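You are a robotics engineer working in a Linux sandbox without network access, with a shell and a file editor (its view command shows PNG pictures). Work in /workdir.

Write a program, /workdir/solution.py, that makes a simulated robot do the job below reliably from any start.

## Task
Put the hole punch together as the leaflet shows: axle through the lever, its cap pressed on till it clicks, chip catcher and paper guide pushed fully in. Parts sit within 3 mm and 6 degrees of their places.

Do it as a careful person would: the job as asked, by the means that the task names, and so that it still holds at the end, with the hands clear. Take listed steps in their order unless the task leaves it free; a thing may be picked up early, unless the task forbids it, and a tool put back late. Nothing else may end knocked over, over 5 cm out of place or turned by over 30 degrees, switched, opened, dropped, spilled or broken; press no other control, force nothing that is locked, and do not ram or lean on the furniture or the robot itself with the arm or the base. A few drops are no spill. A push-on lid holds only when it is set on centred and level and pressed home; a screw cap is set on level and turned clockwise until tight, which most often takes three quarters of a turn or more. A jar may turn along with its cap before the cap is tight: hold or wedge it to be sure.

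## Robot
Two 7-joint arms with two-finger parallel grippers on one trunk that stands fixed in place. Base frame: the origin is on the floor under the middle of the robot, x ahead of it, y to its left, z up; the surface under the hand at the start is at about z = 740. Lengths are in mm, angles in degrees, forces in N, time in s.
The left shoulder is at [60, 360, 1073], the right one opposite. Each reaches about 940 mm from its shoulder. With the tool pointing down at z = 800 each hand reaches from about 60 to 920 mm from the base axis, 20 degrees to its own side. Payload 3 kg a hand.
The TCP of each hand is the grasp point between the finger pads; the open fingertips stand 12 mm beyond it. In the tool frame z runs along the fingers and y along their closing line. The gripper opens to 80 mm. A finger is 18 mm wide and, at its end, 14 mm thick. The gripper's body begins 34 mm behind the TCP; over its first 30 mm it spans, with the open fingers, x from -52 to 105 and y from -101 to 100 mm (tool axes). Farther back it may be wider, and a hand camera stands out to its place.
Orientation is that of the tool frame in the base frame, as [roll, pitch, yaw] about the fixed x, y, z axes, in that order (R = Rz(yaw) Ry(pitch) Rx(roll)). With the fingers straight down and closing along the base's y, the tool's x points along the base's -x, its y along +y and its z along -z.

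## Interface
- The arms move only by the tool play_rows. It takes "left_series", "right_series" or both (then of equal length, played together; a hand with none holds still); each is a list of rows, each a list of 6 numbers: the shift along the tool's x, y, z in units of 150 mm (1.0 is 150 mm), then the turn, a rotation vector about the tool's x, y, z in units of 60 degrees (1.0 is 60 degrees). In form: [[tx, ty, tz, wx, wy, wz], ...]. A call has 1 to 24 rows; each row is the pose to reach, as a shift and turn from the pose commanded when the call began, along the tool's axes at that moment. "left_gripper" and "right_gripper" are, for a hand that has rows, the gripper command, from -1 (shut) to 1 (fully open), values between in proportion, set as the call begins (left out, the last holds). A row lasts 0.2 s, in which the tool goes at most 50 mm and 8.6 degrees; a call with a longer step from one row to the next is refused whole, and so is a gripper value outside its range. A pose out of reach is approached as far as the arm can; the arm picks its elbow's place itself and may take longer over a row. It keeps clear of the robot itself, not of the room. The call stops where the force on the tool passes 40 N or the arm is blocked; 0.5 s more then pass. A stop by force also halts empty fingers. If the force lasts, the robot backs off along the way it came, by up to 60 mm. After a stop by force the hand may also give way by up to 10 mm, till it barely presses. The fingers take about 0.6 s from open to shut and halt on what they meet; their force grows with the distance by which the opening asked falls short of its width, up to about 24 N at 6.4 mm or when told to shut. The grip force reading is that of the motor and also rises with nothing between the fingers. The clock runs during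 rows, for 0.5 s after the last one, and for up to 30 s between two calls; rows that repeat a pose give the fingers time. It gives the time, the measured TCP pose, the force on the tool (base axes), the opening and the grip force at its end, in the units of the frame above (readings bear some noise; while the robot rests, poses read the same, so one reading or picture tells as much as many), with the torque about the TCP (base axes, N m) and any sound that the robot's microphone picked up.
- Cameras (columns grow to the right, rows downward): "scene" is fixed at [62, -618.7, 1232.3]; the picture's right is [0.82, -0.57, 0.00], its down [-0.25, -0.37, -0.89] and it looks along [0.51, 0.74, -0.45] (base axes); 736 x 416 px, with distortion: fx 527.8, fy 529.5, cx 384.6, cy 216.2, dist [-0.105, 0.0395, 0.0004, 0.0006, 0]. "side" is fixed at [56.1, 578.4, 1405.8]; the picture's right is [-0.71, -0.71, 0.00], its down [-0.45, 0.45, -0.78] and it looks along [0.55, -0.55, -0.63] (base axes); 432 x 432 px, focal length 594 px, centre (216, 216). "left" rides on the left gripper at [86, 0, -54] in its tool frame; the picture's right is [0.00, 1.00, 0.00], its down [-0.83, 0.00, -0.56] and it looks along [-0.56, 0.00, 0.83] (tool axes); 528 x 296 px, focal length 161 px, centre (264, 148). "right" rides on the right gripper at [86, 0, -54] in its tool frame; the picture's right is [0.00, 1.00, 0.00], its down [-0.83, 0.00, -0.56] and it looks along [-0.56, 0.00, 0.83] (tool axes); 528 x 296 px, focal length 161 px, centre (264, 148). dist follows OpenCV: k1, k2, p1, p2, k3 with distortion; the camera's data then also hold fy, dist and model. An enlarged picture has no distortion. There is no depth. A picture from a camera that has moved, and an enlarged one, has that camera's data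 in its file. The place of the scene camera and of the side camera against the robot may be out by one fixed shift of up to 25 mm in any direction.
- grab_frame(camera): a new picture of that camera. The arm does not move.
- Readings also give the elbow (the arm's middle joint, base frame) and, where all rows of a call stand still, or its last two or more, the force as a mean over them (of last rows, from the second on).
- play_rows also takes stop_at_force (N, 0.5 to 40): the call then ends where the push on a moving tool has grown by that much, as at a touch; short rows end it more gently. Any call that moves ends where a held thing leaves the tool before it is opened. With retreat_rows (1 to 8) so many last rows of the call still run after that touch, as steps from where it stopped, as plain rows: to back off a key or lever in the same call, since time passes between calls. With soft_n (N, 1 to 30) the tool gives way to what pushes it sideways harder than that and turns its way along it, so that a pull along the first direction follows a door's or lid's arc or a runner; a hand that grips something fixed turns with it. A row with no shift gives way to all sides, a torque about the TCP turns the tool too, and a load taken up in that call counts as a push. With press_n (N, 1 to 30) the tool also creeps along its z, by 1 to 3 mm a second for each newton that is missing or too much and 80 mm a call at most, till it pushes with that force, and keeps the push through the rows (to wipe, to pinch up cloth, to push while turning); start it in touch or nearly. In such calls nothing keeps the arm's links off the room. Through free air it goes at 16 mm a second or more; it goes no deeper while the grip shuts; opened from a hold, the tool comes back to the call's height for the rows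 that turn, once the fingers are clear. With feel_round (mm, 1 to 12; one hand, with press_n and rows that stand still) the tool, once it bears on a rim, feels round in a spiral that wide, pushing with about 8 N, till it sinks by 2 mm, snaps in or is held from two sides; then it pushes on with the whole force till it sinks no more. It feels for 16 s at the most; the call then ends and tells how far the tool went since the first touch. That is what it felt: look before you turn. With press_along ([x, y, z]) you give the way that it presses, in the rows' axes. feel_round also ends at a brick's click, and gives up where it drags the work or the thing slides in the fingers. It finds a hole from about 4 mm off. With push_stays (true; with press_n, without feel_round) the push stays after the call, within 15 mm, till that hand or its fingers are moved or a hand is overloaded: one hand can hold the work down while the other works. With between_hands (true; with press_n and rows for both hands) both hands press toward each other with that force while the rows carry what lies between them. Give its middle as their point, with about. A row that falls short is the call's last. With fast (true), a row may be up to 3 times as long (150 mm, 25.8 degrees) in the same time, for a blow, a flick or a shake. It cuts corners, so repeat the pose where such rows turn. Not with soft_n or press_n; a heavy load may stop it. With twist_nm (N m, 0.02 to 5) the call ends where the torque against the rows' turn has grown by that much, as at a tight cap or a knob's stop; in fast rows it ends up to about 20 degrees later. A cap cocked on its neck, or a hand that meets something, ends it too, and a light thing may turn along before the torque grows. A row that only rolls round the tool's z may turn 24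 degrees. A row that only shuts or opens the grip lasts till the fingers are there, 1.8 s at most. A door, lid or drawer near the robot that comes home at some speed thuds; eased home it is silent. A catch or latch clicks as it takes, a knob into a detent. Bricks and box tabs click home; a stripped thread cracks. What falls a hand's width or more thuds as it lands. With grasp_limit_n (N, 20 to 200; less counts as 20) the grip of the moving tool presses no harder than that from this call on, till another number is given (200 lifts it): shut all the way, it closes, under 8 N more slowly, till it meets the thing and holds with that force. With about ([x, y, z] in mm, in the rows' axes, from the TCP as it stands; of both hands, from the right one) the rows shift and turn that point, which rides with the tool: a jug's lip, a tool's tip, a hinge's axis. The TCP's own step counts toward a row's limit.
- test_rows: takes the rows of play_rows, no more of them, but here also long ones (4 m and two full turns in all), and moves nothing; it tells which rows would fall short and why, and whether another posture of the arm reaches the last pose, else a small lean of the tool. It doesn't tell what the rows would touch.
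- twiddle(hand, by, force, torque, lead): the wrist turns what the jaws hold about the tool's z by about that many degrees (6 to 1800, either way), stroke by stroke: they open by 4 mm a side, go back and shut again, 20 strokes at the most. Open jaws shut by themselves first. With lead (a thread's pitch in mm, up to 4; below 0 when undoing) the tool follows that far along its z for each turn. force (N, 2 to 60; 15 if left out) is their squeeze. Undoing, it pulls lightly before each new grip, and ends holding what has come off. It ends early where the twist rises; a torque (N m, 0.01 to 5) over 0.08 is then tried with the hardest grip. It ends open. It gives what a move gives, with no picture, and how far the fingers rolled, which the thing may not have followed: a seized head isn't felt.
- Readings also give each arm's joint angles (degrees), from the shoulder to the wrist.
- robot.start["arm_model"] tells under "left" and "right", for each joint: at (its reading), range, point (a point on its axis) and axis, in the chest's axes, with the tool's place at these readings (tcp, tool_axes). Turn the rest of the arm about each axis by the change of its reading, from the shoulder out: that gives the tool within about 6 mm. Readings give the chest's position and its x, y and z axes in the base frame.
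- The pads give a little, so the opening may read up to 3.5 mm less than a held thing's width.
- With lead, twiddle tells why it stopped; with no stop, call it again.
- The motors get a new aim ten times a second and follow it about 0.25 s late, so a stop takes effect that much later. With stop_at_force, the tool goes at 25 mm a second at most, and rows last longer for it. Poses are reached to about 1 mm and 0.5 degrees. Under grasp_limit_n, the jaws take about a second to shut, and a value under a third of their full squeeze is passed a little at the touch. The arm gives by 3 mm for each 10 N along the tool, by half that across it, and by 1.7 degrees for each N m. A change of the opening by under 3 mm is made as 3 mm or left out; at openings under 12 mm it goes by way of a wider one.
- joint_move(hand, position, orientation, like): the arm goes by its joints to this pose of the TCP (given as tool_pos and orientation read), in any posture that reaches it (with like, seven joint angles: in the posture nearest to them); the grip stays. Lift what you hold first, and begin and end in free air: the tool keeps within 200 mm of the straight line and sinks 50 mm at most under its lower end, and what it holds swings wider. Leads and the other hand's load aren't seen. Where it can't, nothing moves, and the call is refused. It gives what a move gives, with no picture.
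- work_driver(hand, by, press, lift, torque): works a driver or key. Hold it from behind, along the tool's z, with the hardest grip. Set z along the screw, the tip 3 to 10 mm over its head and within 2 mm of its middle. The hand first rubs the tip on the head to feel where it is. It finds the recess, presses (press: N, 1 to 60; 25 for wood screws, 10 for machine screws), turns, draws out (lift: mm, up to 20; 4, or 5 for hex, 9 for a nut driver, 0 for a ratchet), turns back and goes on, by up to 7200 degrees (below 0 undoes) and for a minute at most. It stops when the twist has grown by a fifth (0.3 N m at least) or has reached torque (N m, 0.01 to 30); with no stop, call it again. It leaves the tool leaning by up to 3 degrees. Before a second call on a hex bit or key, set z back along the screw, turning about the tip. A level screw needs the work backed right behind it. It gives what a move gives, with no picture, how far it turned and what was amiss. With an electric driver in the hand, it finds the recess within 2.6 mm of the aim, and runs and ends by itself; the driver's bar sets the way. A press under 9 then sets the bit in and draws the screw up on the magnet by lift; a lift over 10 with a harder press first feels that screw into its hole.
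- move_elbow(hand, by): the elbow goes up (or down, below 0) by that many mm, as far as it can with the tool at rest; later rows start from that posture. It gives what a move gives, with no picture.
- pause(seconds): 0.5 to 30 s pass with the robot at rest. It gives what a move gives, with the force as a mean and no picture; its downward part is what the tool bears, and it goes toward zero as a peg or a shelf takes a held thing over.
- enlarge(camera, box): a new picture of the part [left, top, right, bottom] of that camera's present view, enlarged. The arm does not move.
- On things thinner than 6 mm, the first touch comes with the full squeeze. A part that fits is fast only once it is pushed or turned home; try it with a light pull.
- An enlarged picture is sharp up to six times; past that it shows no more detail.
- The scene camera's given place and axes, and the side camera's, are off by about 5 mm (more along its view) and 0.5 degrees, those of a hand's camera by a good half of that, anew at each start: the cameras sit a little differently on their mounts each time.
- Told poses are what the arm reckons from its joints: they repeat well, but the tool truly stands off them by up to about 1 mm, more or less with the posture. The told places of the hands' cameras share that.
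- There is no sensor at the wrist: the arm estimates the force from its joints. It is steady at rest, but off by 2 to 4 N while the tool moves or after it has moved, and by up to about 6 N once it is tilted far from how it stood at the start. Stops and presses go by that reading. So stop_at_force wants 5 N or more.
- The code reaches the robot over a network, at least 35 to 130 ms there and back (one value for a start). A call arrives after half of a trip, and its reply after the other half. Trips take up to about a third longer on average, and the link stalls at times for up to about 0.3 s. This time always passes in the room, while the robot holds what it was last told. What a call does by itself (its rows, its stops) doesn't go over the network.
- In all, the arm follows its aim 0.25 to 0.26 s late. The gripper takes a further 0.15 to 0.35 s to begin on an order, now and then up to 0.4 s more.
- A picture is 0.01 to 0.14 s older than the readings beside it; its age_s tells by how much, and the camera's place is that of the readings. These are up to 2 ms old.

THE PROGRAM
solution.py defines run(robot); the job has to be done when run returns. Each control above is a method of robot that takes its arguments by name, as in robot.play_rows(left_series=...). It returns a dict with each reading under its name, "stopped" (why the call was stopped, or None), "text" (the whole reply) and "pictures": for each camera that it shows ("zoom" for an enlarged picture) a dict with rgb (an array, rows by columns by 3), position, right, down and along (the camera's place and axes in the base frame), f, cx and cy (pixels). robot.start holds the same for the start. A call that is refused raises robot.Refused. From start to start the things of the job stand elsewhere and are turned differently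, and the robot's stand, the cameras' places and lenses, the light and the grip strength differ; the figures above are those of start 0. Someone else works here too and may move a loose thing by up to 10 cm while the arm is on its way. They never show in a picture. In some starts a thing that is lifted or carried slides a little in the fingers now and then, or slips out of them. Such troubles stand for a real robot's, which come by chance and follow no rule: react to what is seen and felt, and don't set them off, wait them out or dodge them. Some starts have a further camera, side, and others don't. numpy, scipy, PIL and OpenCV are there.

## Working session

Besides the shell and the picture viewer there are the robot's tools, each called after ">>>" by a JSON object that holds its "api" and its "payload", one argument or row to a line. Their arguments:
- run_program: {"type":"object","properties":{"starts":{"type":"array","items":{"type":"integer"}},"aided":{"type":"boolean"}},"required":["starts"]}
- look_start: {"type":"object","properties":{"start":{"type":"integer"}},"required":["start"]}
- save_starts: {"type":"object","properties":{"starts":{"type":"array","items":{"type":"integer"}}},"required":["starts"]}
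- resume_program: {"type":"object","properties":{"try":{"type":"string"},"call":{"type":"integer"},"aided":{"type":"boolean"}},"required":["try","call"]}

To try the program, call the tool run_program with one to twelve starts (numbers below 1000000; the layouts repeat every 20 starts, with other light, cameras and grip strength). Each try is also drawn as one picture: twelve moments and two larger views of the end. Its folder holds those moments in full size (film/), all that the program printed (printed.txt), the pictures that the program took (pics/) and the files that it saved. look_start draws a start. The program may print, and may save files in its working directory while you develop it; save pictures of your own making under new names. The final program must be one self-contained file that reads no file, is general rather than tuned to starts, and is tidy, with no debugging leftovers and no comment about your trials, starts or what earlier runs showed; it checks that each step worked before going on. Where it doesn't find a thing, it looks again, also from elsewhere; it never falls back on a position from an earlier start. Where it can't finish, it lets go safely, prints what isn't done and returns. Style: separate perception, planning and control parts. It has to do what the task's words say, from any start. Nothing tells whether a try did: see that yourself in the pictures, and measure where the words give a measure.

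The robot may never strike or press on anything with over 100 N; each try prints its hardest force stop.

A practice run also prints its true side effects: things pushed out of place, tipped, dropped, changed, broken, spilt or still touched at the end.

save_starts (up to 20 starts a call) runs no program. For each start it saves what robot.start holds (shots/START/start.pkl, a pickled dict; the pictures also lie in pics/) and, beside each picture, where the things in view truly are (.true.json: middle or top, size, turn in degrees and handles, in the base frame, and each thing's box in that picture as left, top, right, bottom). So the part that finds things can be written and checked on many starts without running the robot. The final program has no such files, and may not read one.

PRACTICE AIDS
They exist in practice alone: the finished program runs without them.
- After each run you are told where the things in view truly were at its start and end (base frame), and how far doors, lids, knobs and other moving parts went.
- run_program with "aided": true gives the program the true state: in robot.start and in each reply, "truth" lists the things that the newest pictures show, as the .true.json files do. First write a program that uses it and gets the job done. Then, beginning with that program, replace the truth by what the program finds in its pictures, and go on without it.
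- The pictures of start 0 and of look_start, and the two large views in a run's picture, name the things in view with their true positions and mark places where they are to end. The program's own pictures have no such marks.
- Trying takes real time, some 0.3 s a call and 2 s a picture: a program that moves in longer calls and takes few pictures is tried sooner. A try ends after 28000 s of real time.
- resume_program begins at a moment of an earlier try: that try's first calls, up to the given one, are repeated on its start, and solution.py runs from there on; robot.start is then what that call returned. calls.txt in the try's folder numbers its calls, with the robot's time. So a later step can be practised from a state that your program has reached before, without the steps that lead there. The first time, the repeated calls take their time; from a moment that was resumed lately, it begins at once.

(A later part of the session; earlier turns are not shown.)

```bash
cd /workdir/dev; cat src/20_edges.py src/21_camera.py
```

```text
# ======================================================================================================================
# Perception: pictures and the fitting of shapes to their edges
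# ======================================================================================================================

CHANCE = 0.2; MODE = 0; SW = 0.4
DRIFT, STEADY = np.repeat([1.0, 0.15], 3), np.repeat([0.2, 0.1], 3)


def sample(image, pixels):
    """The image's values at a two-dimensional array of pixels."""
    return cv2.remap(image, pixels.astype(np.float32), None, cv2.INTER_LINEAR, borderMode=cv2.BORDER_REPLICATE)


def tint(name, rgb):
    """Whether colours, balanced so that the table is grey, are of the named kind."""
    red, green, blue = np.moveaxis(rgb + 0.04, -1, 0)
    if name == "red":
        return (red > 1.7 * green) & (red > 1.7 * blue)
    if name == "gold":
        return (blue < 0.56 * green) & (green > 0.66 * red)
    if name == "blue":
        return (blue > 1.45 * red) & (blue > 1.15 * green)
    if name == "teal":
        return (green > 1.45 * red) & (blue < 1.15 * green)
    if name == "steel":
        return (red < 1.35 * blue) & (green < 1.25 * blue)
    plain = np.abs(np.log(red / blue)) + np.abs(np.log(green ** 2 / red / blue)) < 0.42
    return plain & (green < 0.62) if name == "black" else plain


def grain(rgb):
    """How the grain of a picture grows with its brightness."""
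    return np.sqrt(rgb.mean(axis=-1) + 8) / 8


def edge_field(rgb):
    """Each pixel's edge as a complex number: its strength (0 to 1), and twice the angle of its normal."""
    slopes = np.gradient(rgb, axis=1) + 1j * np.gradient(rgb, axis=0)
    doubled = (slopes ** 2).sum(axis=2) / grain(rgb) ** 2
    size = np.abs(doubled).astype(np.float32)
    field = doubled / (cv2.dilate(size, np.ones((3, 3))) + max(20 * np.median(size), 6))
    return (cv2.GaussianBlur(np.dstack([field.real, field.imag]), (0, 0), 0.7) @ (1, 1j)).astype(np.complex64)


def hidden(points, eye, blockers, own=None):
    """Whether any of the shapes, other than the points' own, lies between each point and the eye."""
    result = np.zeros(len(points), bool)
    rays = unit(points - eye)
    for shape, place in blockers:
        middle = apply(place, shape.middle) - eye
        near = np.flatnonzero(np.linalg.norm(np.cross(rays, middle), axis=1) < shape.extent)
        if shape is not own and len(near):
            back = inverse(place)
            result[near] |= shape.hides(apply(back, points[near]), apply(back, eye))
    return result


class Layer:
    """An image in which edges are sought."""

    def __init__(self, rgb):
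        self.rgb, self.fields = rgb, {}
        self.smooth = cv2.GaussianBlur(rgb, (0, 0), 0.8)
        slope = np.linalg.norm(cv2.blur(self.smooth[:, 2:] - self.smooth[:, :-2], (1, 5)), axis=2) / 2
        self.noise = max(float(np.percentile(slope / grain(self.smooth[:, 1:-1]), 40)), 0.3)

    def edges(self, shrink):
        """The edge field of the picture made smaller by a whole factor."""
        if shrink not in self.fields:
            height, width = np.array(self.rgb.shape[:2]) // shrink
            small = cv2.resize(self.rgb[:height * shrink, :width * shrink], (width, height), interpolation=cv2.INTER_AREA)
            self.fields[shrink] = edge_field(cv2.GaussianBlur(small, (0, 0), 0.8))
        return self.fields[shrink]

    def edges_near(self, pixels, normals, reach, stride):
        """Offsets and strengths (0 to 1) of the edges that cross each normal within a reach, at a stride of pixels."""
        if ("smooth", stride) not in self.fields:
            self.fields["smooth", stride] = cv2.GaussianBlur(self.rgb, (0, 0), 0.8 * stride)
        count = int(np.ceil(reach / stride)) + 2
        steps = np.arange(-count, count + 1) * stride
        sideways = normals[:, None, ::-1] * (stride, -stride)
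        lines = pixels[:, None] + normals[:, None] * steps[:, None]
        profile = sum(sample(self.fields["smooth", stride], lines + k * sideways) for k in (-2.4, -1.2, 0, 1.2, 2.4))
        slope = np.linalg.norm(profile[:, 2:] - profile[:, :-2], axis=2) / 10
        before, here, after = slope[:, :-2], slope[:, 1:-1], slope[:, 2:]
        peak = (here >= before) & (here > after)
        offsets = steps[2:-2] + np.where(peak, 0.5 * stride * (before - after) / np.minimum(before - 2 * here + after, -1e-6), 0)
        contrast = np.maximum(here / self.noise / grain(profile[:, 2:-2] / 5) - 1.8, 0)
        return offsets, peak * contrast / (contrast + 3)


class View(Layer):
    """A picture, its camera, and the shapes that are known to stand in its way.

    `tools` holds both hands' poses at that time; pictures from one posture of an arm have the same `station`.
    """

    def __init__(self, picture, camera=None, tools=None, station=None, blockers=()):
        super().__init__(np.asarray(picture["rgb"], np.float32))
        self.camera, self.tools, self.station, self.blockers = camera, tools, station, blockers
        self.focal = picture["f"]
        self.centre = np.array([picture["cx"], picture["cy"]]) - 0.5
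        self.size = np.array(self.rgb.shape[1::-1])

    @property
    def matte(self):
        """The picture with most of its brightness taken out, so that gleams and shadows fade and colours stay."""
        if "matte" not in self.fields:
            self.fields["matte"] = Layer(self.rgb * (110 / (self.rgb.mean(axis=2, keepdims=True) + 10)) ** 0.85)
        return self.fields["matte"]

    def tinted(self, name):
        if name not in self.fields:
            self.fields[name] = cv2.blur(tint(name, self.smooth / self.grey).astype(np.float32), (3, 3))
        return self.fields[name]

    def pixels(self, local):
        return self.centre + self.focal * local[..., :2] / np.maximum(local[..., 2:], 1e-3)

    def project(self, points):
        return self.pixels(apply(inverse(self.camera), points))

    def holds(self, pixels, border=3):
        return np.all((pixels >= border) & (pixels <= self.size - 1 - border), axis=-1)

    def rays(self, pixels):
        flat = (np.asarray(pixels, float) - self.centre) / self.focal
        return unit(np.concatenate([flat, np.ones_like(flat[..., :1])], axis=-1) @ self.camera[:3, :3].T)

    def on_level(self, pixels, height):
        """Where the pixels' rays meet a horizontal plane."""
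        rays, eye = self.rays(pixels), self.camera[:3, 3]
        return eye + rays * (height - eye[2]) / np.minimum(rays[..., 2:], -1e-3)

    def grey(self):
        """The colour that the most nearly neutral part of the picture has."""
        pixels = self.smooth[::6, ::6].reshape(-1, 3) + 1
        cast = np.ptp(np.log(pixels), axis=1)
        return np.median(pixels[cast <= max(0.3, np.percentile(cast, 10))], axis=0)


class Outline:
    """The edge samples of a shape that a view shows."""

    def __init__(self, view, shape, relative):
        """`relative` is the shape's pose in the camera's frame."""
        self.view, self.layer = view, view.matte if shape.shiny else view
        self.shape, self.relative = shape, relative
        eye = inverse(relative)[:3, 3]
        points = shape.edge_points(eye)
        local = apply(relative, points)
        pixels = view.pixels(local)
        tangents = (view.pixels(local + 0.01 * shape.tangents @ relative[:3, :3].T) - pixels) / 0.01
        length = np.linalg.norm(tangents, axis=1) * local[:, 2] / view.focal
        chosen = np.flatnonzero(view.holds(pixels) & (local[:, 2] > 20) & (length > 0.25))
        chosen = chosen[~shape.hides(points[chosen], eye)]
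        self.chosen = chosen[~hidden(apply(view.camera, local[chosen]), view.camera[:3, 3], view.blockers, shape)]
        self.points, self.pixels = points[self.chosen], pixels[self.chosen]
        self.normals = unit(tangents[self.chosen, ::-1] * (1, -1))
        self.sharp = self.chosen < shape.sharp
        self.lengths = length[self.chosen] * shape.spacing
        self.scale = view.focal / (np.median(local[self.chosen, 2]) if len(self.chosen) else 200)

    def slide(self, radius, colour=None):
        """Slides the outline by up to so many mm: the most evidence for it, the share of it seen there, and the shift."""
        if len(self.chosen) < 5:
            return 0.0, 0.0, np.zeros(2)
        shrink = max(1, round(self.scale / 1.8))
        steps = np.arange(-int(radius * self.scale / shrink), int(radius * self.scale / shrink) + 1)
        shifts = np.array(list(itertools.product(steps, steps)))
        shares, length = self.edge_shares(self.pixels + shrink * shifts[:, None], shrink)
        if colour:
            filled, area = self.colour_shares(shifts * shrink, colour)
            shares = shares * np.minimum(1, filled / (0.45 if colour in ("grey", "steel") else 0.75))
            length = length + (0 if colour in ("grey", "steel") else 0.3 * area * filled)
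        evidence = (shares - CHANCE) * length
        best = evidence.argmax()
        return evidence[best], shares[best], shifts[best] * shrink

    def colour_shares(self, shifts, colour):
        """For each shift, the share of the shape's area that has the colour; and that area."""
        cell = max(2.0, self.shape.extent / 15)
        local = apply(self.relative, self.shape.skin(cell))
        pixels = self.view.pixels(local)
        blocked = hidden(apply(self.view.camera, local), self.view.camera[:3, 3], self.view.blockers, self.shape)
        pixels = pixels[self.view.holds(pixels) & ~blocked]
        pixels = pixels[np.unique(np.round(pixels / self.scale / cell) @ (1, 1j), return_index=True)[1]]
        if not len(pixels):
            return np.zeros(len(shifts)), 0.0
        pixels = pixels.mean(axis=0) + 0.92 * (pixels - pixels.mean(axis=0))
        return sample(self.view.tinted(colour), pixels + shifts[:, None]).mean(axis=1), len(pixels) * cell ** 2

    def edge_shares(self, pixels, shrink):
        """For each placing of the samples, the share of the outline that edges bear out; and the outline's length.

        Edges along and across the outline's main direction must both be there, so that a mere line counts little.
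        """
        field = self.layer.edges(shrink)
        spots = np.clip((pixels + 0.5) / shrink, 0, np.array(field.shape[::-1]) - 1).astype(int)
        apart = (self.pixels[:, None] - self.pixels) / self.scale
        twins = np.exp(-np.einsum("ijk,ik->ij", apart, self.normals) ** 2 - (apart ** 2).sum(axis=2) / 16)
        crowd = twins * (self.normals @ self.normals.T) ** 2 @ self.lengths / (4 * np.sqrt(np.pi))
        weights = self.lengths / np.maximum(crowd, 1)
        doubled = (self.normals @ (1, -1j)) ** 2
        lengthwise = (1 + np.cos(np.angle(doubled) - np.angle(weights @ doubled))) / 2
        support = (field[spots[..., 1], spots[..., 0]] * doubled).real
        shares = [np.maximum(support @ (weights * part), 0) / (weights @ part + 1) for part in (lengthwise, 1 - lengthwise)]
        if not self.shape.stripes:
            return np.sqrt(shares[0] * shares[1]), weights.sum()
        length = weights @ np.where(self.sharp, 1, SW)
        if MODE == 0: return np.sqrt(shares[0] * shares[1]) * weights.sum() / length, length
        return np.maximum(support @ weights, 0) / (length + 2), length


class Sighting(Outline):
    """An outline with each sample matched to an edge of the picture."""

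    def __init__(self, view, shape, relative, distance):
        """Edges are sought within the distance, in mm."""
        super().__init__(view, shape, relative)
        stride = max(1, round(2 * self.scale / shape.detail) / 2)
        self.reach = reach = max(distance * self.scale, 2.5 * stride)
        self.offsets = self.strengths = np.zeros(0)
        if len(self.chosen):
            offsets, strengths = self.layer.edges_near(self.pixels, self.normals, reach, stride)
            best = np.argmax(strengths * np.exp(-0.5 * (offsets / (0.6 * reach)) ** 2), axis=1)[:, None]
            self.offsets = np.take_along_axis(offsets, best, 1)[:, 0]
            self.strengths = np.take_along_axis(strengths, best, 1)[:, 0] * self.sharp

    def misses(self, shape, relative):
        """How far, in pixels, the samples are from their edges with the shape at this pose."""
        points = shape.edge_points(inverse(relative)[:3, 3], self.chosen)
        moved = self.view.pixels(apply(relative, points)) - self.pixels
        return np.sum(moved * self.normals, axis=1) - self.offsets


def fit_edges(arrange, spreads, distances, start=None):
    """Finds the numbers that lay shapes onto the edges of pictures.

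    `arrange(numbers)` lists (view, shape, pose in the camera's frame); `spreads` tell how far from zero each number
    is expected to be; `distances` are how far edges are sought in each round.
    """
    spreads = np.asarray(spreads, float)
    numbers = np.zeros(len(spreads)) if start is None else np.array(start, float)
    for distance in distances:
        items = arrange(numbers)
        sightings = [Sighting(*item, distance) for item in items]
        misses = np.concatenate([-s.offsets for s in sightings])
        strengths = np.concatenate([s.strengths * s.shape.trust for s in sightings])
        reach = np.concatenate([np.full(len(s.offsets), s.reach) for s in sightings])
        columns = []
        for probe in np.eye(len(numbers)) * 0.01:
            moved = [s.misses(new[1], new[2]) if new[1] is not old[1] or np.any(new[2] != old[2]) else -s.offsets
                     for s, old, new in zip(sightings, items, arrange(numbers + probe))]
            columns.append((np.concatenate(moved) - misses) / 0.01)
        slopes = np.array(columns).T
        step = np.zeros(len(numbers))
        for scale in (0.8, 0.45, 0.3):
            weights = strengths / (1 + ((misses + slopes @ step) / (scale * reach)) ** 2) ** 2 / (0.7 + 0.35 * reach) ** 2
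            normal = slopes.T @ (slopes * weights[:, None]) + np.diag(spreads ** -2.0)
            step = -np.linalg.solve(normal, slopes.T @ (weights * misses) + numbers / spreads ** 2)
        numbers = numbers + step
    return numbers


class Body:
    """A shape whose pose is sought; with a hand, the pose is relative to that hand's tool.

    The spreads tell how far it may be off along and about the axes of the base, at the shape's middle, or of the tool.
    """

    def __init__(self, shape, place, spreads, hand=None):
        self.shape, self.pose, self.spreads, self.hand = shape, place, spreads, hand

    def moved(self, six):
        pivot = np.zeros(3) if self.hand else apply(self.pose, self.shape.middle)
        return shifted(nudge(six) @ shifted(self.pose, -pivot), pivot)

    def carrier(self, view):
        """The frame in which the pose is given, as seen from the view's camera."""
        return inverse(view.camera) @ (view.tools[self.hand] if self.hand else np.eye(4))

    def outline(self, view):
        return Outline(view, self.shape, self.carrier(view) @ self.pose)

    def search(self, views, limits, steps, blur, doubt=0.05):
        """Moves to the best of a grid of poses; `doubt` is the share of the evidence that is lost at each limit."""
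        axes = [np.arange(-int(limit / step), int(limit / step) + 1) * step for limit, step in zip(limits, steps)]
        sixes = np.array(list(itertools.product(*axes)))
        weights = np.exp(-doubt * np.sum((sixes / np.maximum(limits, 1)) ** 2, axis=1))
        return self.choose(views, np.array([self.moved(six) for six in sixes]), blur, weights)

    def choose(self, views, poses, blur, weights=1.0):
        """Moves to the best of the poses and returns the evidence for it; edges count within about `blur` mm."""
        evidence = np.zeros(len(poses))
        for view in views:
            outline = self.outline(view)
            if len(outline.chosen) >= 5:
                relative = self.carrier(view) @ poses
                pixels = view.pixels(outline.points @ relative[:, :3, :3].transpose(0, 2, 1) + relative[:, None, :3, 3])
                shares, length = outline.edge_shares(pixels, max(1, round(outline.scale * blur / 1.5)))
                evidence += shares * length
        self.pose = poses[np.argmax(evidence * weights)]
        return evidence.max()

    def has_slid(self, before, after):
        """Whether the edges on the body differ between two pictures from the camera of the hand that holds it."""
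        points = apply(self.pose, self.shape.skin(max(1.0, self.shape.extent / 40)))
        for view in (before, after):
            local = apply(self.carrier(view), points)
            blocked = hidden(apply(view.camera, local), view.camera[:3, 3], view.blockers, self.shape)
            points = points[view.holds(view.pixels(local)) & ~blocked]
        if len(points) < 20:
            return True

        def edges(view, slide):
            local = apply(self.carrier(view) @ nudge(slide), points)
            shrink = max(1, round(view.focal / np.median(local[:, 2]) / 3))
            field = view.edges(shrink)
            return unit(sample(np.dstack([field.real, field.imag]), (view.pixels(local)[None] + 0.5) / shrink - 0.5).ravel())

        slides = [(x, 0, z, 0, swing, 0) for x, z, swing in itertools.product((0, -1.5, 1.5), (0, -1.5, 1.5), (0, -2, 2))]
        likeness = np.array([edges(after, slide) for slide in slides]) @ edges(before, slides[0])
        return likeness[0] < max(0.55, likeness.max() - 0.04)

    def share(self, views):
        """The share of the visible outline that the pictures bear out."""
        outlines = [self.outline(view) for view in views]
        weights = [outline.lengths.sum() for outline in outlines]
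        return np.dot([outline.slide(0.6)[1] for outline in outlines], weights) / max(sum(weights), 30)


def refine(views, bodies, distances, trusted=None):
    """Fits bodies to pictures together, and returns the views with their cameras corrected.

    A camera's place is off a little with each posture of its arm; the trusted station is the reference.
    """
    stations = list(dict.fromkeys(view.station for view in views))
    carriers = [[body.carrier(view) for body in bodies] for view in views]

    def arrange(numbers):
        sixes = numbers.reshape(-1, 6)
        places = [body.moved(six) for body, six in zip(bodies, sixes)]
        drifts = dict(zip(stations, map(nudge, sixes[len(bodies):])))
        return [(view, body.shape, drifts[view.station] @ carrier @ place)
                for view, row in zip(views, carriers) for body, carrier, place in zip(bodies, row, places)]

    spreads = [body.spreads for body in bodies] + [STEADY if station == trusted else DRIFT for station in stations]
    sixes = fit_edges(arrange, np.concatenate(spreads), distances).reshape(-1, 6)
    for body, six in zip(bodies, sixes):
        body.pose = body.moved(six)
    views = [copy.copy(view) for view in views]
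    for view in views:
        view.camera = view.camera @ inverse(nudge(sixes[len(bodies) + stations.index(view.station)]))
    return views


# ======================================================================================================================
# Perception: the hand cameras
# ======================================================================================================================

MOUNT = pose((86, 0, -54), np.column_stack([Y, (-0.8273, 0, -0.5618), (-0.5618, 0, 0.8273)]))
WIDE_FOCAL, WIDE_SIZE = 161.0, np.array([528, 296])


def pad_outline():
    """The clean edges of the dark pad on a finger, with y counted from its gripping face."""
    shape = Shape(0.8, detail=10.0)
    shape.line((8.66, 2, 8.46), (8.66, 7.5, 8.46))
    shape.line((8.66, 9.3, -6.1), (8.66, 9.3, 7.5))
    shape.line((8.66, 3, -6.6), (8.66, 7.5, -6.6))
    shape.line((6.66, 8.08, -6.6), (-7.66, 8.08, -6.6))
    shape.line((-8.66, 1.5, -6.6), (-8.66, 7, -6.6))
    return shape.finish()


def fit_mount(shots):
    """The camera's true pose on the tool, from (view, opening) pairs that show the finger pads."""
    pad = pad_outline()

    def arrange(six):
        back = inverse(MOUNT @ nudge(six))
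        return [(view, pad, back @ pose((0, side * opening / 2, 0), np.diag([1.0, side, 1.0])))
                for view, opening in shots for side in (1, -1)]

    sideways = np.arange(-9, 9.1, 0.5)
    shifts = np.array(list(itertools.product(sideways, sideways, np.arange(-12, 12.1, 2))))
    middle, contrast = pad.points.mean(axis=0), 0
    for view, _, relative in arrange(np.zeros(6)):
        brightness = cv2.GaussianBlur(view.smooth.mean(axis=2), (0, 0), 2)
        for scale, sign in ((1.15, 1), (0.85, -1)):
            ring = apply(relative, middle + scale * (pad.points[::2] - middle))
            contrast += sign * sample(brightness, view.pixels(ring - shifts[:, None])).mean(axis=1)
    start = np.r_[shifts[contrast.argmax()], 0, 0, 0]
    six = fit_edges(arrange, (2.5, 2.5, 4, 0.17, 0.17, 0.17), (1.9, 1.3, 0.8, 0.55, 0.5), start)
    return MOUNT @ nudge(six)


def stitch(pictures):
    """One large picture from enlargements of the same view, with their exposures matched."""
    corners = -np.array([(p["cx"], p["cy"]) for p in pictures])
    first = corners.min(axis=0)
    corners = np.round(corners - first).astype(int)
    height, width = np.shape(pictures[0]["rgb"])[:2]
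    ramp = np.outer(*(np.minimum(np.minimum(np.arange(n), np.arange(n)[::-1]) + 1, 40) for n in (height, width)))
    total = np.zeros((*(corners.max(axis=0)[::-1] + (height, width)), 4), np.float32)
    for picture, (u, v) in zip(pictures, corners):
        patch, rgb = total[v:v + height, u:u + width], np.asarray(picture["rgb"], np.float32)
        shared = patch[..., 3] > 0
        if shared.any():
            rgb = rgb * np.median((patch[shared, :3] / patch[shared, 3:] + 1) / (rgb[shared] + 1), axis=0)
        patch += np.dstack([rgb, np.ones((height, width))]) * ramp[..., None]
    return dict(pictures[0], rgb=total[..., :3] / np.maximum(total[..., 3:], 1e-6), cx=-first[0], cy=-first[1])
```

```bash
cd /workdir/dev; cat src/22_scene.py src/24_search.py
```

```text
# ======================================================================================================================
# Perception: what is known of the scene
# ======================================================================================================================

KIT = {"lever": 1, "catcher": 1, "guide": 1, "axle": 1, "pin": 2, "cap": 1, "spring": 2}
ROUND = ("spring", "pin", "axle", "cap")
SMALL = ("spring", "pin", "cap")
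BALANCE = {"lever": 30, "catcher": 85, "guide": 85, "axle": 93, "pin": 35, "cap": 9, "spring": 10}
UPRIGHT = turn(Y, -90)
TABLE_HEIGHT = 740.0


class Thing:
    """A part of the kit; once it is fitted, it has a `seat` on the frame and is `short` of home by so much."""

    def __init__(self, kind, place):
        self.kind, self.pose, self.shape = kind, place, SHAPES[kind]
        self.evidence = self.share = self.short = 0.0
        self.seat = None

    @property
    def middle(self):
        return apply(self.pose, self.shape.middle)

    def overlaps(self, other):
        return any(np.mean(a.shape.distance(apply(inverse(a.pose) @ b.pose, b.shape.skin())) < 2.5) > 0.3
                   for a, b in ((self, other), (other, self)))


def levelled(kind, place):
    """A round part's pose, spun about its axis so that its y is horizontal."""
    if kind not in ROUND:
        return place
    side, top = across(place[:3, 0])
    return pose(place[:3, 3], np.column_stack([place[:3, 0], side, top]))


def flattened(place, height):
    """The pose of something that stands flat at a height."""
    return pose((*place[:2, 3], height)) @ turn(Z, np.degrees(np.arctan2(place[1, 0], place[0, 0])))


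class Scene:
    """The board, the frame, the parts and the things that stand about them."""

    def __init__(self):
        self.board = self.frame = self.leaflet = None
        self.clutter = np.zeros((0, 3))
        self.things, self.mistakes = [], []

    @property
    def table(self):
        return self.board[2, 3] - BOARD_THICKNESS

    def move_frame(self, place):
        self.frame = flattened(place, self.board[2, 3])
        for thing in self.things:
            if thing.seat is not None:
                thing.pose = self.frame @ thing.seat.before(thing.short)

    def loose(self, kind):
        return [thing for thing in self.things if thing.kind == kind and thing.seat is None]

    def fitted(self, kind):
        return [thing for thing in self.things if thing.kind == kind and thing.seat is not None]

    def solids(self, without=()):
        """Shapes and poses of what stands on the board."""
        parts = [(thing.shape, thing.pose) for thing in self.things if thing not in without]
        return [(SHAPES["frame"], self.frame)] + parts + [(SHAPES["bushings"], self.board)]

    def surroundings(self):
        return [(SHAPES["board"], self.board)] + [(SHAPES["leaflet"], self.leaflet)] * (self.leaflet is not None)

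    def ground(self, points, inset=0.0):
        """The height of the table, board or frame under each point."""
        heights = [SHAPES[kind].heights(apply(inverse(place), points), inset) + place[2, 3]
                   for kind, place in (("board", self.board), ("frame", self.frame))]
        return np.maximum(np.max(heights, axis=0), self.table)

    def settle(self, kind, place, tipping=24):
        """The pose in which a part comes to rest if it is let down from this one and may tip by so much."""
        balance = pose(BALANCE[kind] * X)
        poses = [place @ balance @ turn(Y, pitch) @ inverse(balance) for pitch in np.arange(-tipping, tipping + 1, 2.0)]
        points = np.array([apply(p, np.vstack([SHAPES[kind].corners, SHAPES[kind].skin(7.0)])) for p in poses])
        hover = (points[..., 2] - self.ground(points.reshape(-1, 3), 1.5).reshape(len(poses), -1)).min(axis=1)
        return shifted(poses[hover.argmax()], -hover.max() * Z)

    def snap(self, kind, place):
        """A small part's pose, put right where it is nearly upright or nearly at rest on the ground."""
        if kind not in SMALL:
            return place
        middle, upright = SHAPES[kind].middle, abs(place[2, 0]) > 0.95
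        if upright:
            place = pose(apply(place, middle)) @ turn(Y, -90 * np.sign(place[2, 0])) @ pose(-middle)
        settled = self.settle(kind, levelled(kind, place), 0 if upright else 6)
        return settled if np.linalg.norm(apply(settled, middle) - apply(place, middle)) < 3.5 else place


# ======================================================================================================================
# Perception: finding things
# ======================================================================================================================

TINTS = {"lever": "red", "pin": "gold", "cap": "black", "spring": "steel", "axle": "grey", "catcher": "grey", "guide": "grey"}
RADII = {"spring": 6, "cap": 5, "pin": 14}
RESTS = {"axle": pose((104.5, -102, 18.3)) @ turn(Z, -90), "cap": pose((-21, -263, 13.9)) @ turn(Z, 90)}


class TopView:
    """A view laid out flat on a horizontal plane, with x along its columns and y along its rows."""

    def __init__(self, view, low, high, level, cell=1.0):
        self.view, self.level, self.cell = view, level, cell
        x, y = np.meshgrid(np.arange(low[0], high[0], cell), np.arange(low[1], high[1], cell))
        self.points = np.dstack([x, y, np.full(x.shape, level)])
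        self.pixels = view.project(self.points)
        self.valid = view.holds(self.pixels, 6)
        self.wanted = np.ones(x.shape, bool)
        self.rgb = sample(view.smooth, self.pixels)

    def mask(self, name):
        return (tint(name, self.rgb / self.view.grey) & self.valid).astype(np.float32)

    def cover(self, solids, border=2):
        """Takes the cells that these solids hide out of the search."""
        hidden = np.zeros(self.valid.shape, np.uint8)
        for shape, place in solids:
            for rings in shape.rings:
                corners, eye = apply(place, np.vstack(rings)), self.view.camera[:3, 3]
                flat = eye + (corners - eye) * (eye[2] - self.level) / np.maximum(eye[2] - corners[:, 2:], 10)
                cells = (flat - self.points[0, 0])[:, :2] / self.cell
                cv2.fillConvexPoly(hidden, cv2.convexHull(cells.astype(np.int32)), 1)
        self.valid = self.valid & ~cv2.dilate(hidden, np.ones((2 * border + 1,) * 2)).astype(bool)

    def peaks(self, scores, count, apart):
        """The cells with the highest scores, each well away from the better ones."""
        scores = np.where(self.valid & self.wanted, scores, 0).astype(np.float32)
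        for _ in range(count):
            cell = np.unravel_index(scores.argmax(), scores.shape)
            if scores[cell] <= 0:
                return
            yield cell
            cv2.circle(scores, cell[::-1], apart, 0, -1)

    def match(self, shape, colour, count):
        """The places of its middle, and the headings, at which a level shape's outline and colour fit best."""
        eye = shape.middle + 5000 * Z
        points = shape.edge_points(eye)
        seen = (np.abs(shape.tangents[:, 2]) < 0.5) & ~shape.hides(points, eye)
        spots = (points[seen] - shape.middle) @ (1, 1j, 0) / 2
        doubled = -(shape.tangents[seen, :2] @ (1, 1j)) ** 2
        field = edge_field(sample((self.view.matte if shape.shiny else self.view).smooth, self.pixels)) * self.valid * cv2.dilate(self.mask(colour), np.ones((5, 5)))
        field = cv2.GaussianBlur(np.dstack([field.real, field.imag]), (0, 0), 1.3)[::2, ::2]
        half, headings, scores = int(shape.extent / 2) + 2, np.arange(0, 360, 4), []
        for spin in np.exp(1j * np.radians(headings)):
            kernel = np.zeros((2 * half + 1,) * 2, np.complex64)
            cells = np.round(spots * spin)
            kernel[cells.imag.astype(int) + half, cells.real.astype(int) + half] = doubled * spin ** 2
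            scores.append(cv2.filter2D(field[..., 0], -1, kernel.real, borderType=cv2.BORDER_CONSTANT)
                          + cv2.filter2D(field[..., 1], -1, kernel.imag, borderType=cv2.BORDER_CONSTANT))
        best = np.kron(np.max(scores, axis=0), np.ones((2, 2)))[:self.valid.shape[0], :self.valid.shape[1]]
        return [(self.points[i, j], headings[np.argmax([s[i // 2, j // 2] for s in scores])])
                for i, j in self.peaks(best, count, 40)]

    def centroid(self, weights, spot, radius):
        weights = weights * (np.linalg.norm(self.points - spot, axis=2) < radius)
        return np.tensordot(weights, self.points) / weights.sum() if weights.any() else spot

    def blobs(self, weights, size, count, least):
        """The middles of the strongest blobs."""
        density = cv2.GaussianBlur((weights * self.valid).astype(np.float32), (0, 0), size / 4)
        return [self.points[cell] for cell in self.peaks(density - least, count, int(size))]


def postures_of(kind):
    """The rotations in which a small round part may rest."""
    lying = [turn(Z, heading) for heading in range(0, 180 if kind == "spring" else 360, 10 if kind == "pin" else 15)]
    return lying + [UPRIGHT] + [inverse(UPRIGHT)] * (kind != "spring")


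def guesses(kind, top):
    """Rough places of a kind of part: where its middle is seen, and the rotations worth trying there."""
    mask = top.mask(TINTS[kind])
    if kind == "pin":
        spots = [top.centroid(mask, spot, 42) for spot in top.blobs(mask, 40, 2, 0.12)]
    elif kind == "cap":
        spots = top.blobs(mask - 1.5 * cv2.blur(mask, (45, 45)), 22, 2, 0.2)
    elif kind == "spring":
        shade = top.rgb.mean(axis=2) / top.view.grey.mean()
        spots = top.blobs(np.minimum(np.abs(cv2.GaussianBlur(shade, (0, 0), 2.0) - shade), 0.25) * mask, 20, 4, 0.025)
    else:
        return [(spot, [turn(Z, heading + more) for more in (-1.5, 0, 1.5, 178.5, 180, 181.5)])
                for spot, heading in top.match(SHAPES[kind], TINTS[kind], 2)]
    return [(spot, postures_of(kind)) for spot in spots]


def rest_along(scene, kind, eye, spot, rotation, tipping):
    """The resting pose of a part whose middle lies on the ray from the eye through the spot."""
    shape, middle = SHAPES[kind], spot
    for _ in range(2):
        place = pose(middle) @ rotation @ pose(-shape.middle)
        if kind == "pin" and rotation[2, 0] > 0.9:
            place = shifted(place, (scene.board[2, 3] - place[2, 3]) * Z)
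        else:
            place = scene.settle(kind, place, tipping)
        settled = apply(place, shape.middle)
        middle = eye + (spot - eye) * (settled[2] - eye[2]) / (spot[2] - eye[2])
    return shifted(place, middle - settled)


def slide_onto(view, kind, place, radius):
    """Moves a pose across the view to where the picture bears it out best; also returns the evidence."""
    outline = Outline(view, SHAPES[kind], inverse(view.camera) @ place)
    evidence, _, shift = outline.slide(radius, TINTS.get(kind))
    return shifted(place, view.camera[:3, :2] @ shift / outline.scale), evidence


def appraise(views, kind, place):
    """A part at this pose, with the evidence for it in all views and the share of its outline in the best."""
    slides = [Outline(view, SHAPES[kind], inverse(view.camera) @ place).slide(1.0, TINTS.get(kind)) for view in views]
    thing = Thing(kind, levelled(kind, place))
    thing.evidence, thing.share = sum(slide[0] for slide in slides), max(slides, key=lambda slide: slide[0])[1]
    return thing


def identify(scene, kind, views, spot, rotations, radius):
    """The best fit of a resting part round a spot of the first view."""
    view, shape, eye = views[0], SHAPES[kind], views[0].camera[:3, 3]
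    tries = []
    for rotation, tipping in itertools.product(rotations, (24,) if kind in SMALL else (24, 0)):
        place, evidence = slide_onto(view, kind, rest_along(scene, kind, eye, spot, rotation, tipping), radius)
        tries.append((place, rotation, evidence + sum(slide_onto(other, kind, place, 3)[1] for other in views[1:])))
    found = []
    for (place, rotation, _), tipping in itertools.product(sorted(tries, key=lambda item: -item[2])[:3], (24, 0)):
        place = rest_along(scene, kind, eye, apply(place, shape.middle), rotation, tipping)
        body = Body(shape, slide_onto(view, kind, place, 4)[0], (3, 3, 0.7, 2, 2, 6))
        found.append(appraise(refine(views, [body], (3, 2, 1.5, 1, 0.7), view.station), kind, body.pose))
    return max(found, key=lambda thing: thing.evidence)


def recognise(scene, thing, views):
    """The best fit of a part in close views: near the pose that it is thought to have, or at rest in another."""
    kind, views = thing.kind, sorted(views, key=lambda view: view.camera[2, 2])
    body = Body(thing.shape, thing.pose, (3, 3, 2, 3, 3, 4))
    body.search(views, (4.5, 4.5, 3, 0, 0, 3), np.full(6, 1.5), 1.5)
    tracked = appraise(refine(views, [body], (3, 2, 1.5, 1, 0.7), views[0].station), kind, body.pose)
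    rotations = postures_of(kind) if kind in SMALL else [flattened(shifted(thing.pose, -thing.pose[:3, 3]), 0) @ turn(Z, more) for more in (0, 180)]
    return max(tracked, identify(scene, kind, views, thing.middle, rotations, 8), key=lambda found: found.evidence)


def top_view(scene, view, low, high, level):
    """A top view in which what is known to stand on the table is left out of the search."""
    top = TopView(view, low, high, level)
    on_frame = int(level > scene.frame[2, 3] + 20)
    top.cover(scene.solids()[on_frame:-1] + scene.surroundings()[1:])
    return top


def find_parts(scene, views):
    """Replaces the scene's loose parts by those that the views show best."""
    scene.things = [thing for thing in scene.things if thing.seat is not None]
    for view in views:
        view.blockers = list(view.blockers) + scene.solids()
    tops = []
    for view in views:
        eye, middle = view.camera[:3, 3], scene.board[:3, 3]
        top = top_view(scene, view, (middle[0] - 390, eye[1] - 330), (middle[0] + 200, eye[1] + 330), middle[2] + 6)
        top.wanted = (top.points[..., 1] - middle[1]) * np.sign(eye[1] - middle[1]) > -25
        tops.append(top)
    for kind in KIT:
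        add_parts(scene, kind, tops)
        for top in tops:
            top.cover([(thing.shape, thing.pose) for thing in scene.loose(kind)])


def add_parts(scene, kind, tops, least_share=CHANCE):
    """Looks for a kind of part in top views, and keeps as many of the best finds as the kit has."""
    wanted, found = KIT[kind] - len(scene.fitted(kind)), scene.loose(kind)
    for top in tops * (wanted > 0):
        found += [identify(scene, kind, [top.view], spot, rotations, RADII.get(kind, 18)) for spot, rotations in guesses(kind, top)]
        if kind in RESTS:
            place, _ = slide_onto(top.view, kind, scene.board @ RESTS[kind], 4)
            found.append(appraise([top.view], kind, place))
    scene.things = [thing for thing in scene.things if thing not in found]
    for thing in sorted(found, key=lambda thing: -thing.evidence):
        others = [other for other in scene.things + scene.mistakes if other.kind == kind]
        if thing.share > least_share and len(scene.loose(kind)) < wanted and not any(map(thing.overlaps, others)):
            scene.things.append(thing)


def hiding_places(scene):
    """Spots to search when a part is not seen from above: round the frame, on it, and then all over the table."""
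    near = apply(scene.frame, [(110, 25, 0), (110, -25, 0), (-25, 10, 21), (-25, -10, 21), (20, 95, 0), (20, -95, 0)])
    far = apply(scene.board, [(x, y, 0) for x in (-110, 70, -290) for y in (0, -180, 180, -360, 360)])
    return np.vstack([near, far])


def blue_spot(views, height):
    """Roughly where the frame is, going by its colour."""
    spots = []
    for view in views:
        eye = view.camera[:3, 3]
        top = TopView(view, eye[:2] - (350, 600), eye[:2] + 600, height + 35, 5.0)
        spots += [(cv2.GaussianBlur(top.mask("blue"), (0, 0), 10), top)]
    density, top = max(spots, key=lambda item: item[0].max())
    cell = np.unravel_index(density.argmax(), density.shape)
    return top.points[cell] - 35 * Z if density[cell] > 0.2 else None


def find_frame(views, spot, fitted=()):
    """The frame's pose, from a rough place and with any heading; the fitted parts hide some of it."""
    bodies = [Body(SHAPES["frame"], pose(spot) @ turn(Z, yaw), (5, 5, 0.5, 0.1, 0.1, 3)) for yaw in range(-180, 180, 12)]
    body = max(bodies, key=lambda body: body.search(views, (45, 45, 0, 0, 0, 4), (5, 5, 1, 1, 1, 4), 4))
    views = [copy.copy(view) for view in views]
    for view in views:
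        view.blockers = list(view.blockers) + [(thing.shape, body.pose @ thing.seat.pose) for thing in fitted]
    body.search(views, (6, 6, 0, 0, 0, 4), (1.5, 1.5, 1, 1, 1, 1), 1.5)
    return body.pose if body.share(refine(views, [body], (3, 2, 1.5, 1))) > 0.22 else None


def find_board(views, frame):
    """The pose of the board on which the frame stands."""
    body = Body(SHAPES["board"], flattened(frame, frame[2, 3]), (3, 3, 0.05, 0.02, 0.02, 1))
    body.search(views, (70, 70, 0, 0, 0, 6), (5, 5, 1, 1, 1, 1.5), 4)
    refine(views, [body], (6, 4, 2, 1.5))
    return flattened(body.pose, frame[2, 3])


def ring_contrast(view, inner, outer, places):
    """For each pose, how much brighter the picture is at the inner points than at the outer ones."""
    brightness, total = cv2.GaussianBlur(np.log(view.smooth.mean(axis=2) + 10), (0, 0), 0.8), 0
    pixels = [view.project(np.einsum("nij,mj->nmi", places[:, :3, :3], ring) + places[:, None, :3, 3]) for ring in (inner, outer)]
    step = sample(brightness, pixels[0]) - sample(brightness, pixels[1])
    return (np.clip(step, -0.3, 0.3) * view.holds(pixels[0]) * view.holds(pixels[1])).sum(axis=1)


def find_leaflet(scene, views):
    """The pose of the bright card behind the board, if there is one."""
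    shape = SHAPES["leaflet"]
    inward = np.cross(shape.tangents, shape.planes[0, 4, :3])
    inward *= np.sign(np.sum(inward * (shape.points.mean(axis=0) - shape.points), axis=1))[:, None]
    place = scene.board @ pose((220, 0, -BOARD_THICKNESS))
    for width, steps in ((10, (8, 12, 3)), (3, (1.5, 2, 0.5))):
        grid = itertools.product(np.arange(-11, 12) * steps[0], np.arange(-12, 13) * steps[1], np.arange(-5, 6) * steps[2])
        places = np.array([place @ pose((x, y, 0)) @ turn(Z, yaw) for x, y, yaw in grid])
        contrast = sum(ring_contrast(view, shape.points + width * inward, shape.points - width * inward, places) for view in views)
        place = places[contrast.argmax()]
    return place if contrast.max() > 5 else None


def find_clutter(scene, views):
    """Points on the heap of cloth beside the board, taken to rise steeply from its rim."""
    points = [np.zeros((0, 3))]
    for view in views:
        eye = view.camera[:3, 3]
        top = TopView(view, eye[:2] - (350, 500), eye[:2] + 500, scene.table, 5.0)
        heap = cv2.morphologyEx(top.mask("teal").astype(np.uint8), cv2.MORPH_CLOSE, np.ones((3, 3)))
        inside = cv2.distanceTransform(cv2.morphologyEx(heap, cv2.MORPH_OPEN, np.ones((5, 5))), cv2.DIST_L2, 3) * top.cell
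        chosen = (inside > 0) & (np.sign(top.points[..., 1] - scene.board[1, 3]) == np.sign(eye[1] - scene.board[1, 3]))
        points.append(top.points[chosen] + np.outer(np.minimum(1.5 * inside[chosen], 150), Z))
    return np.vstack(points)
```

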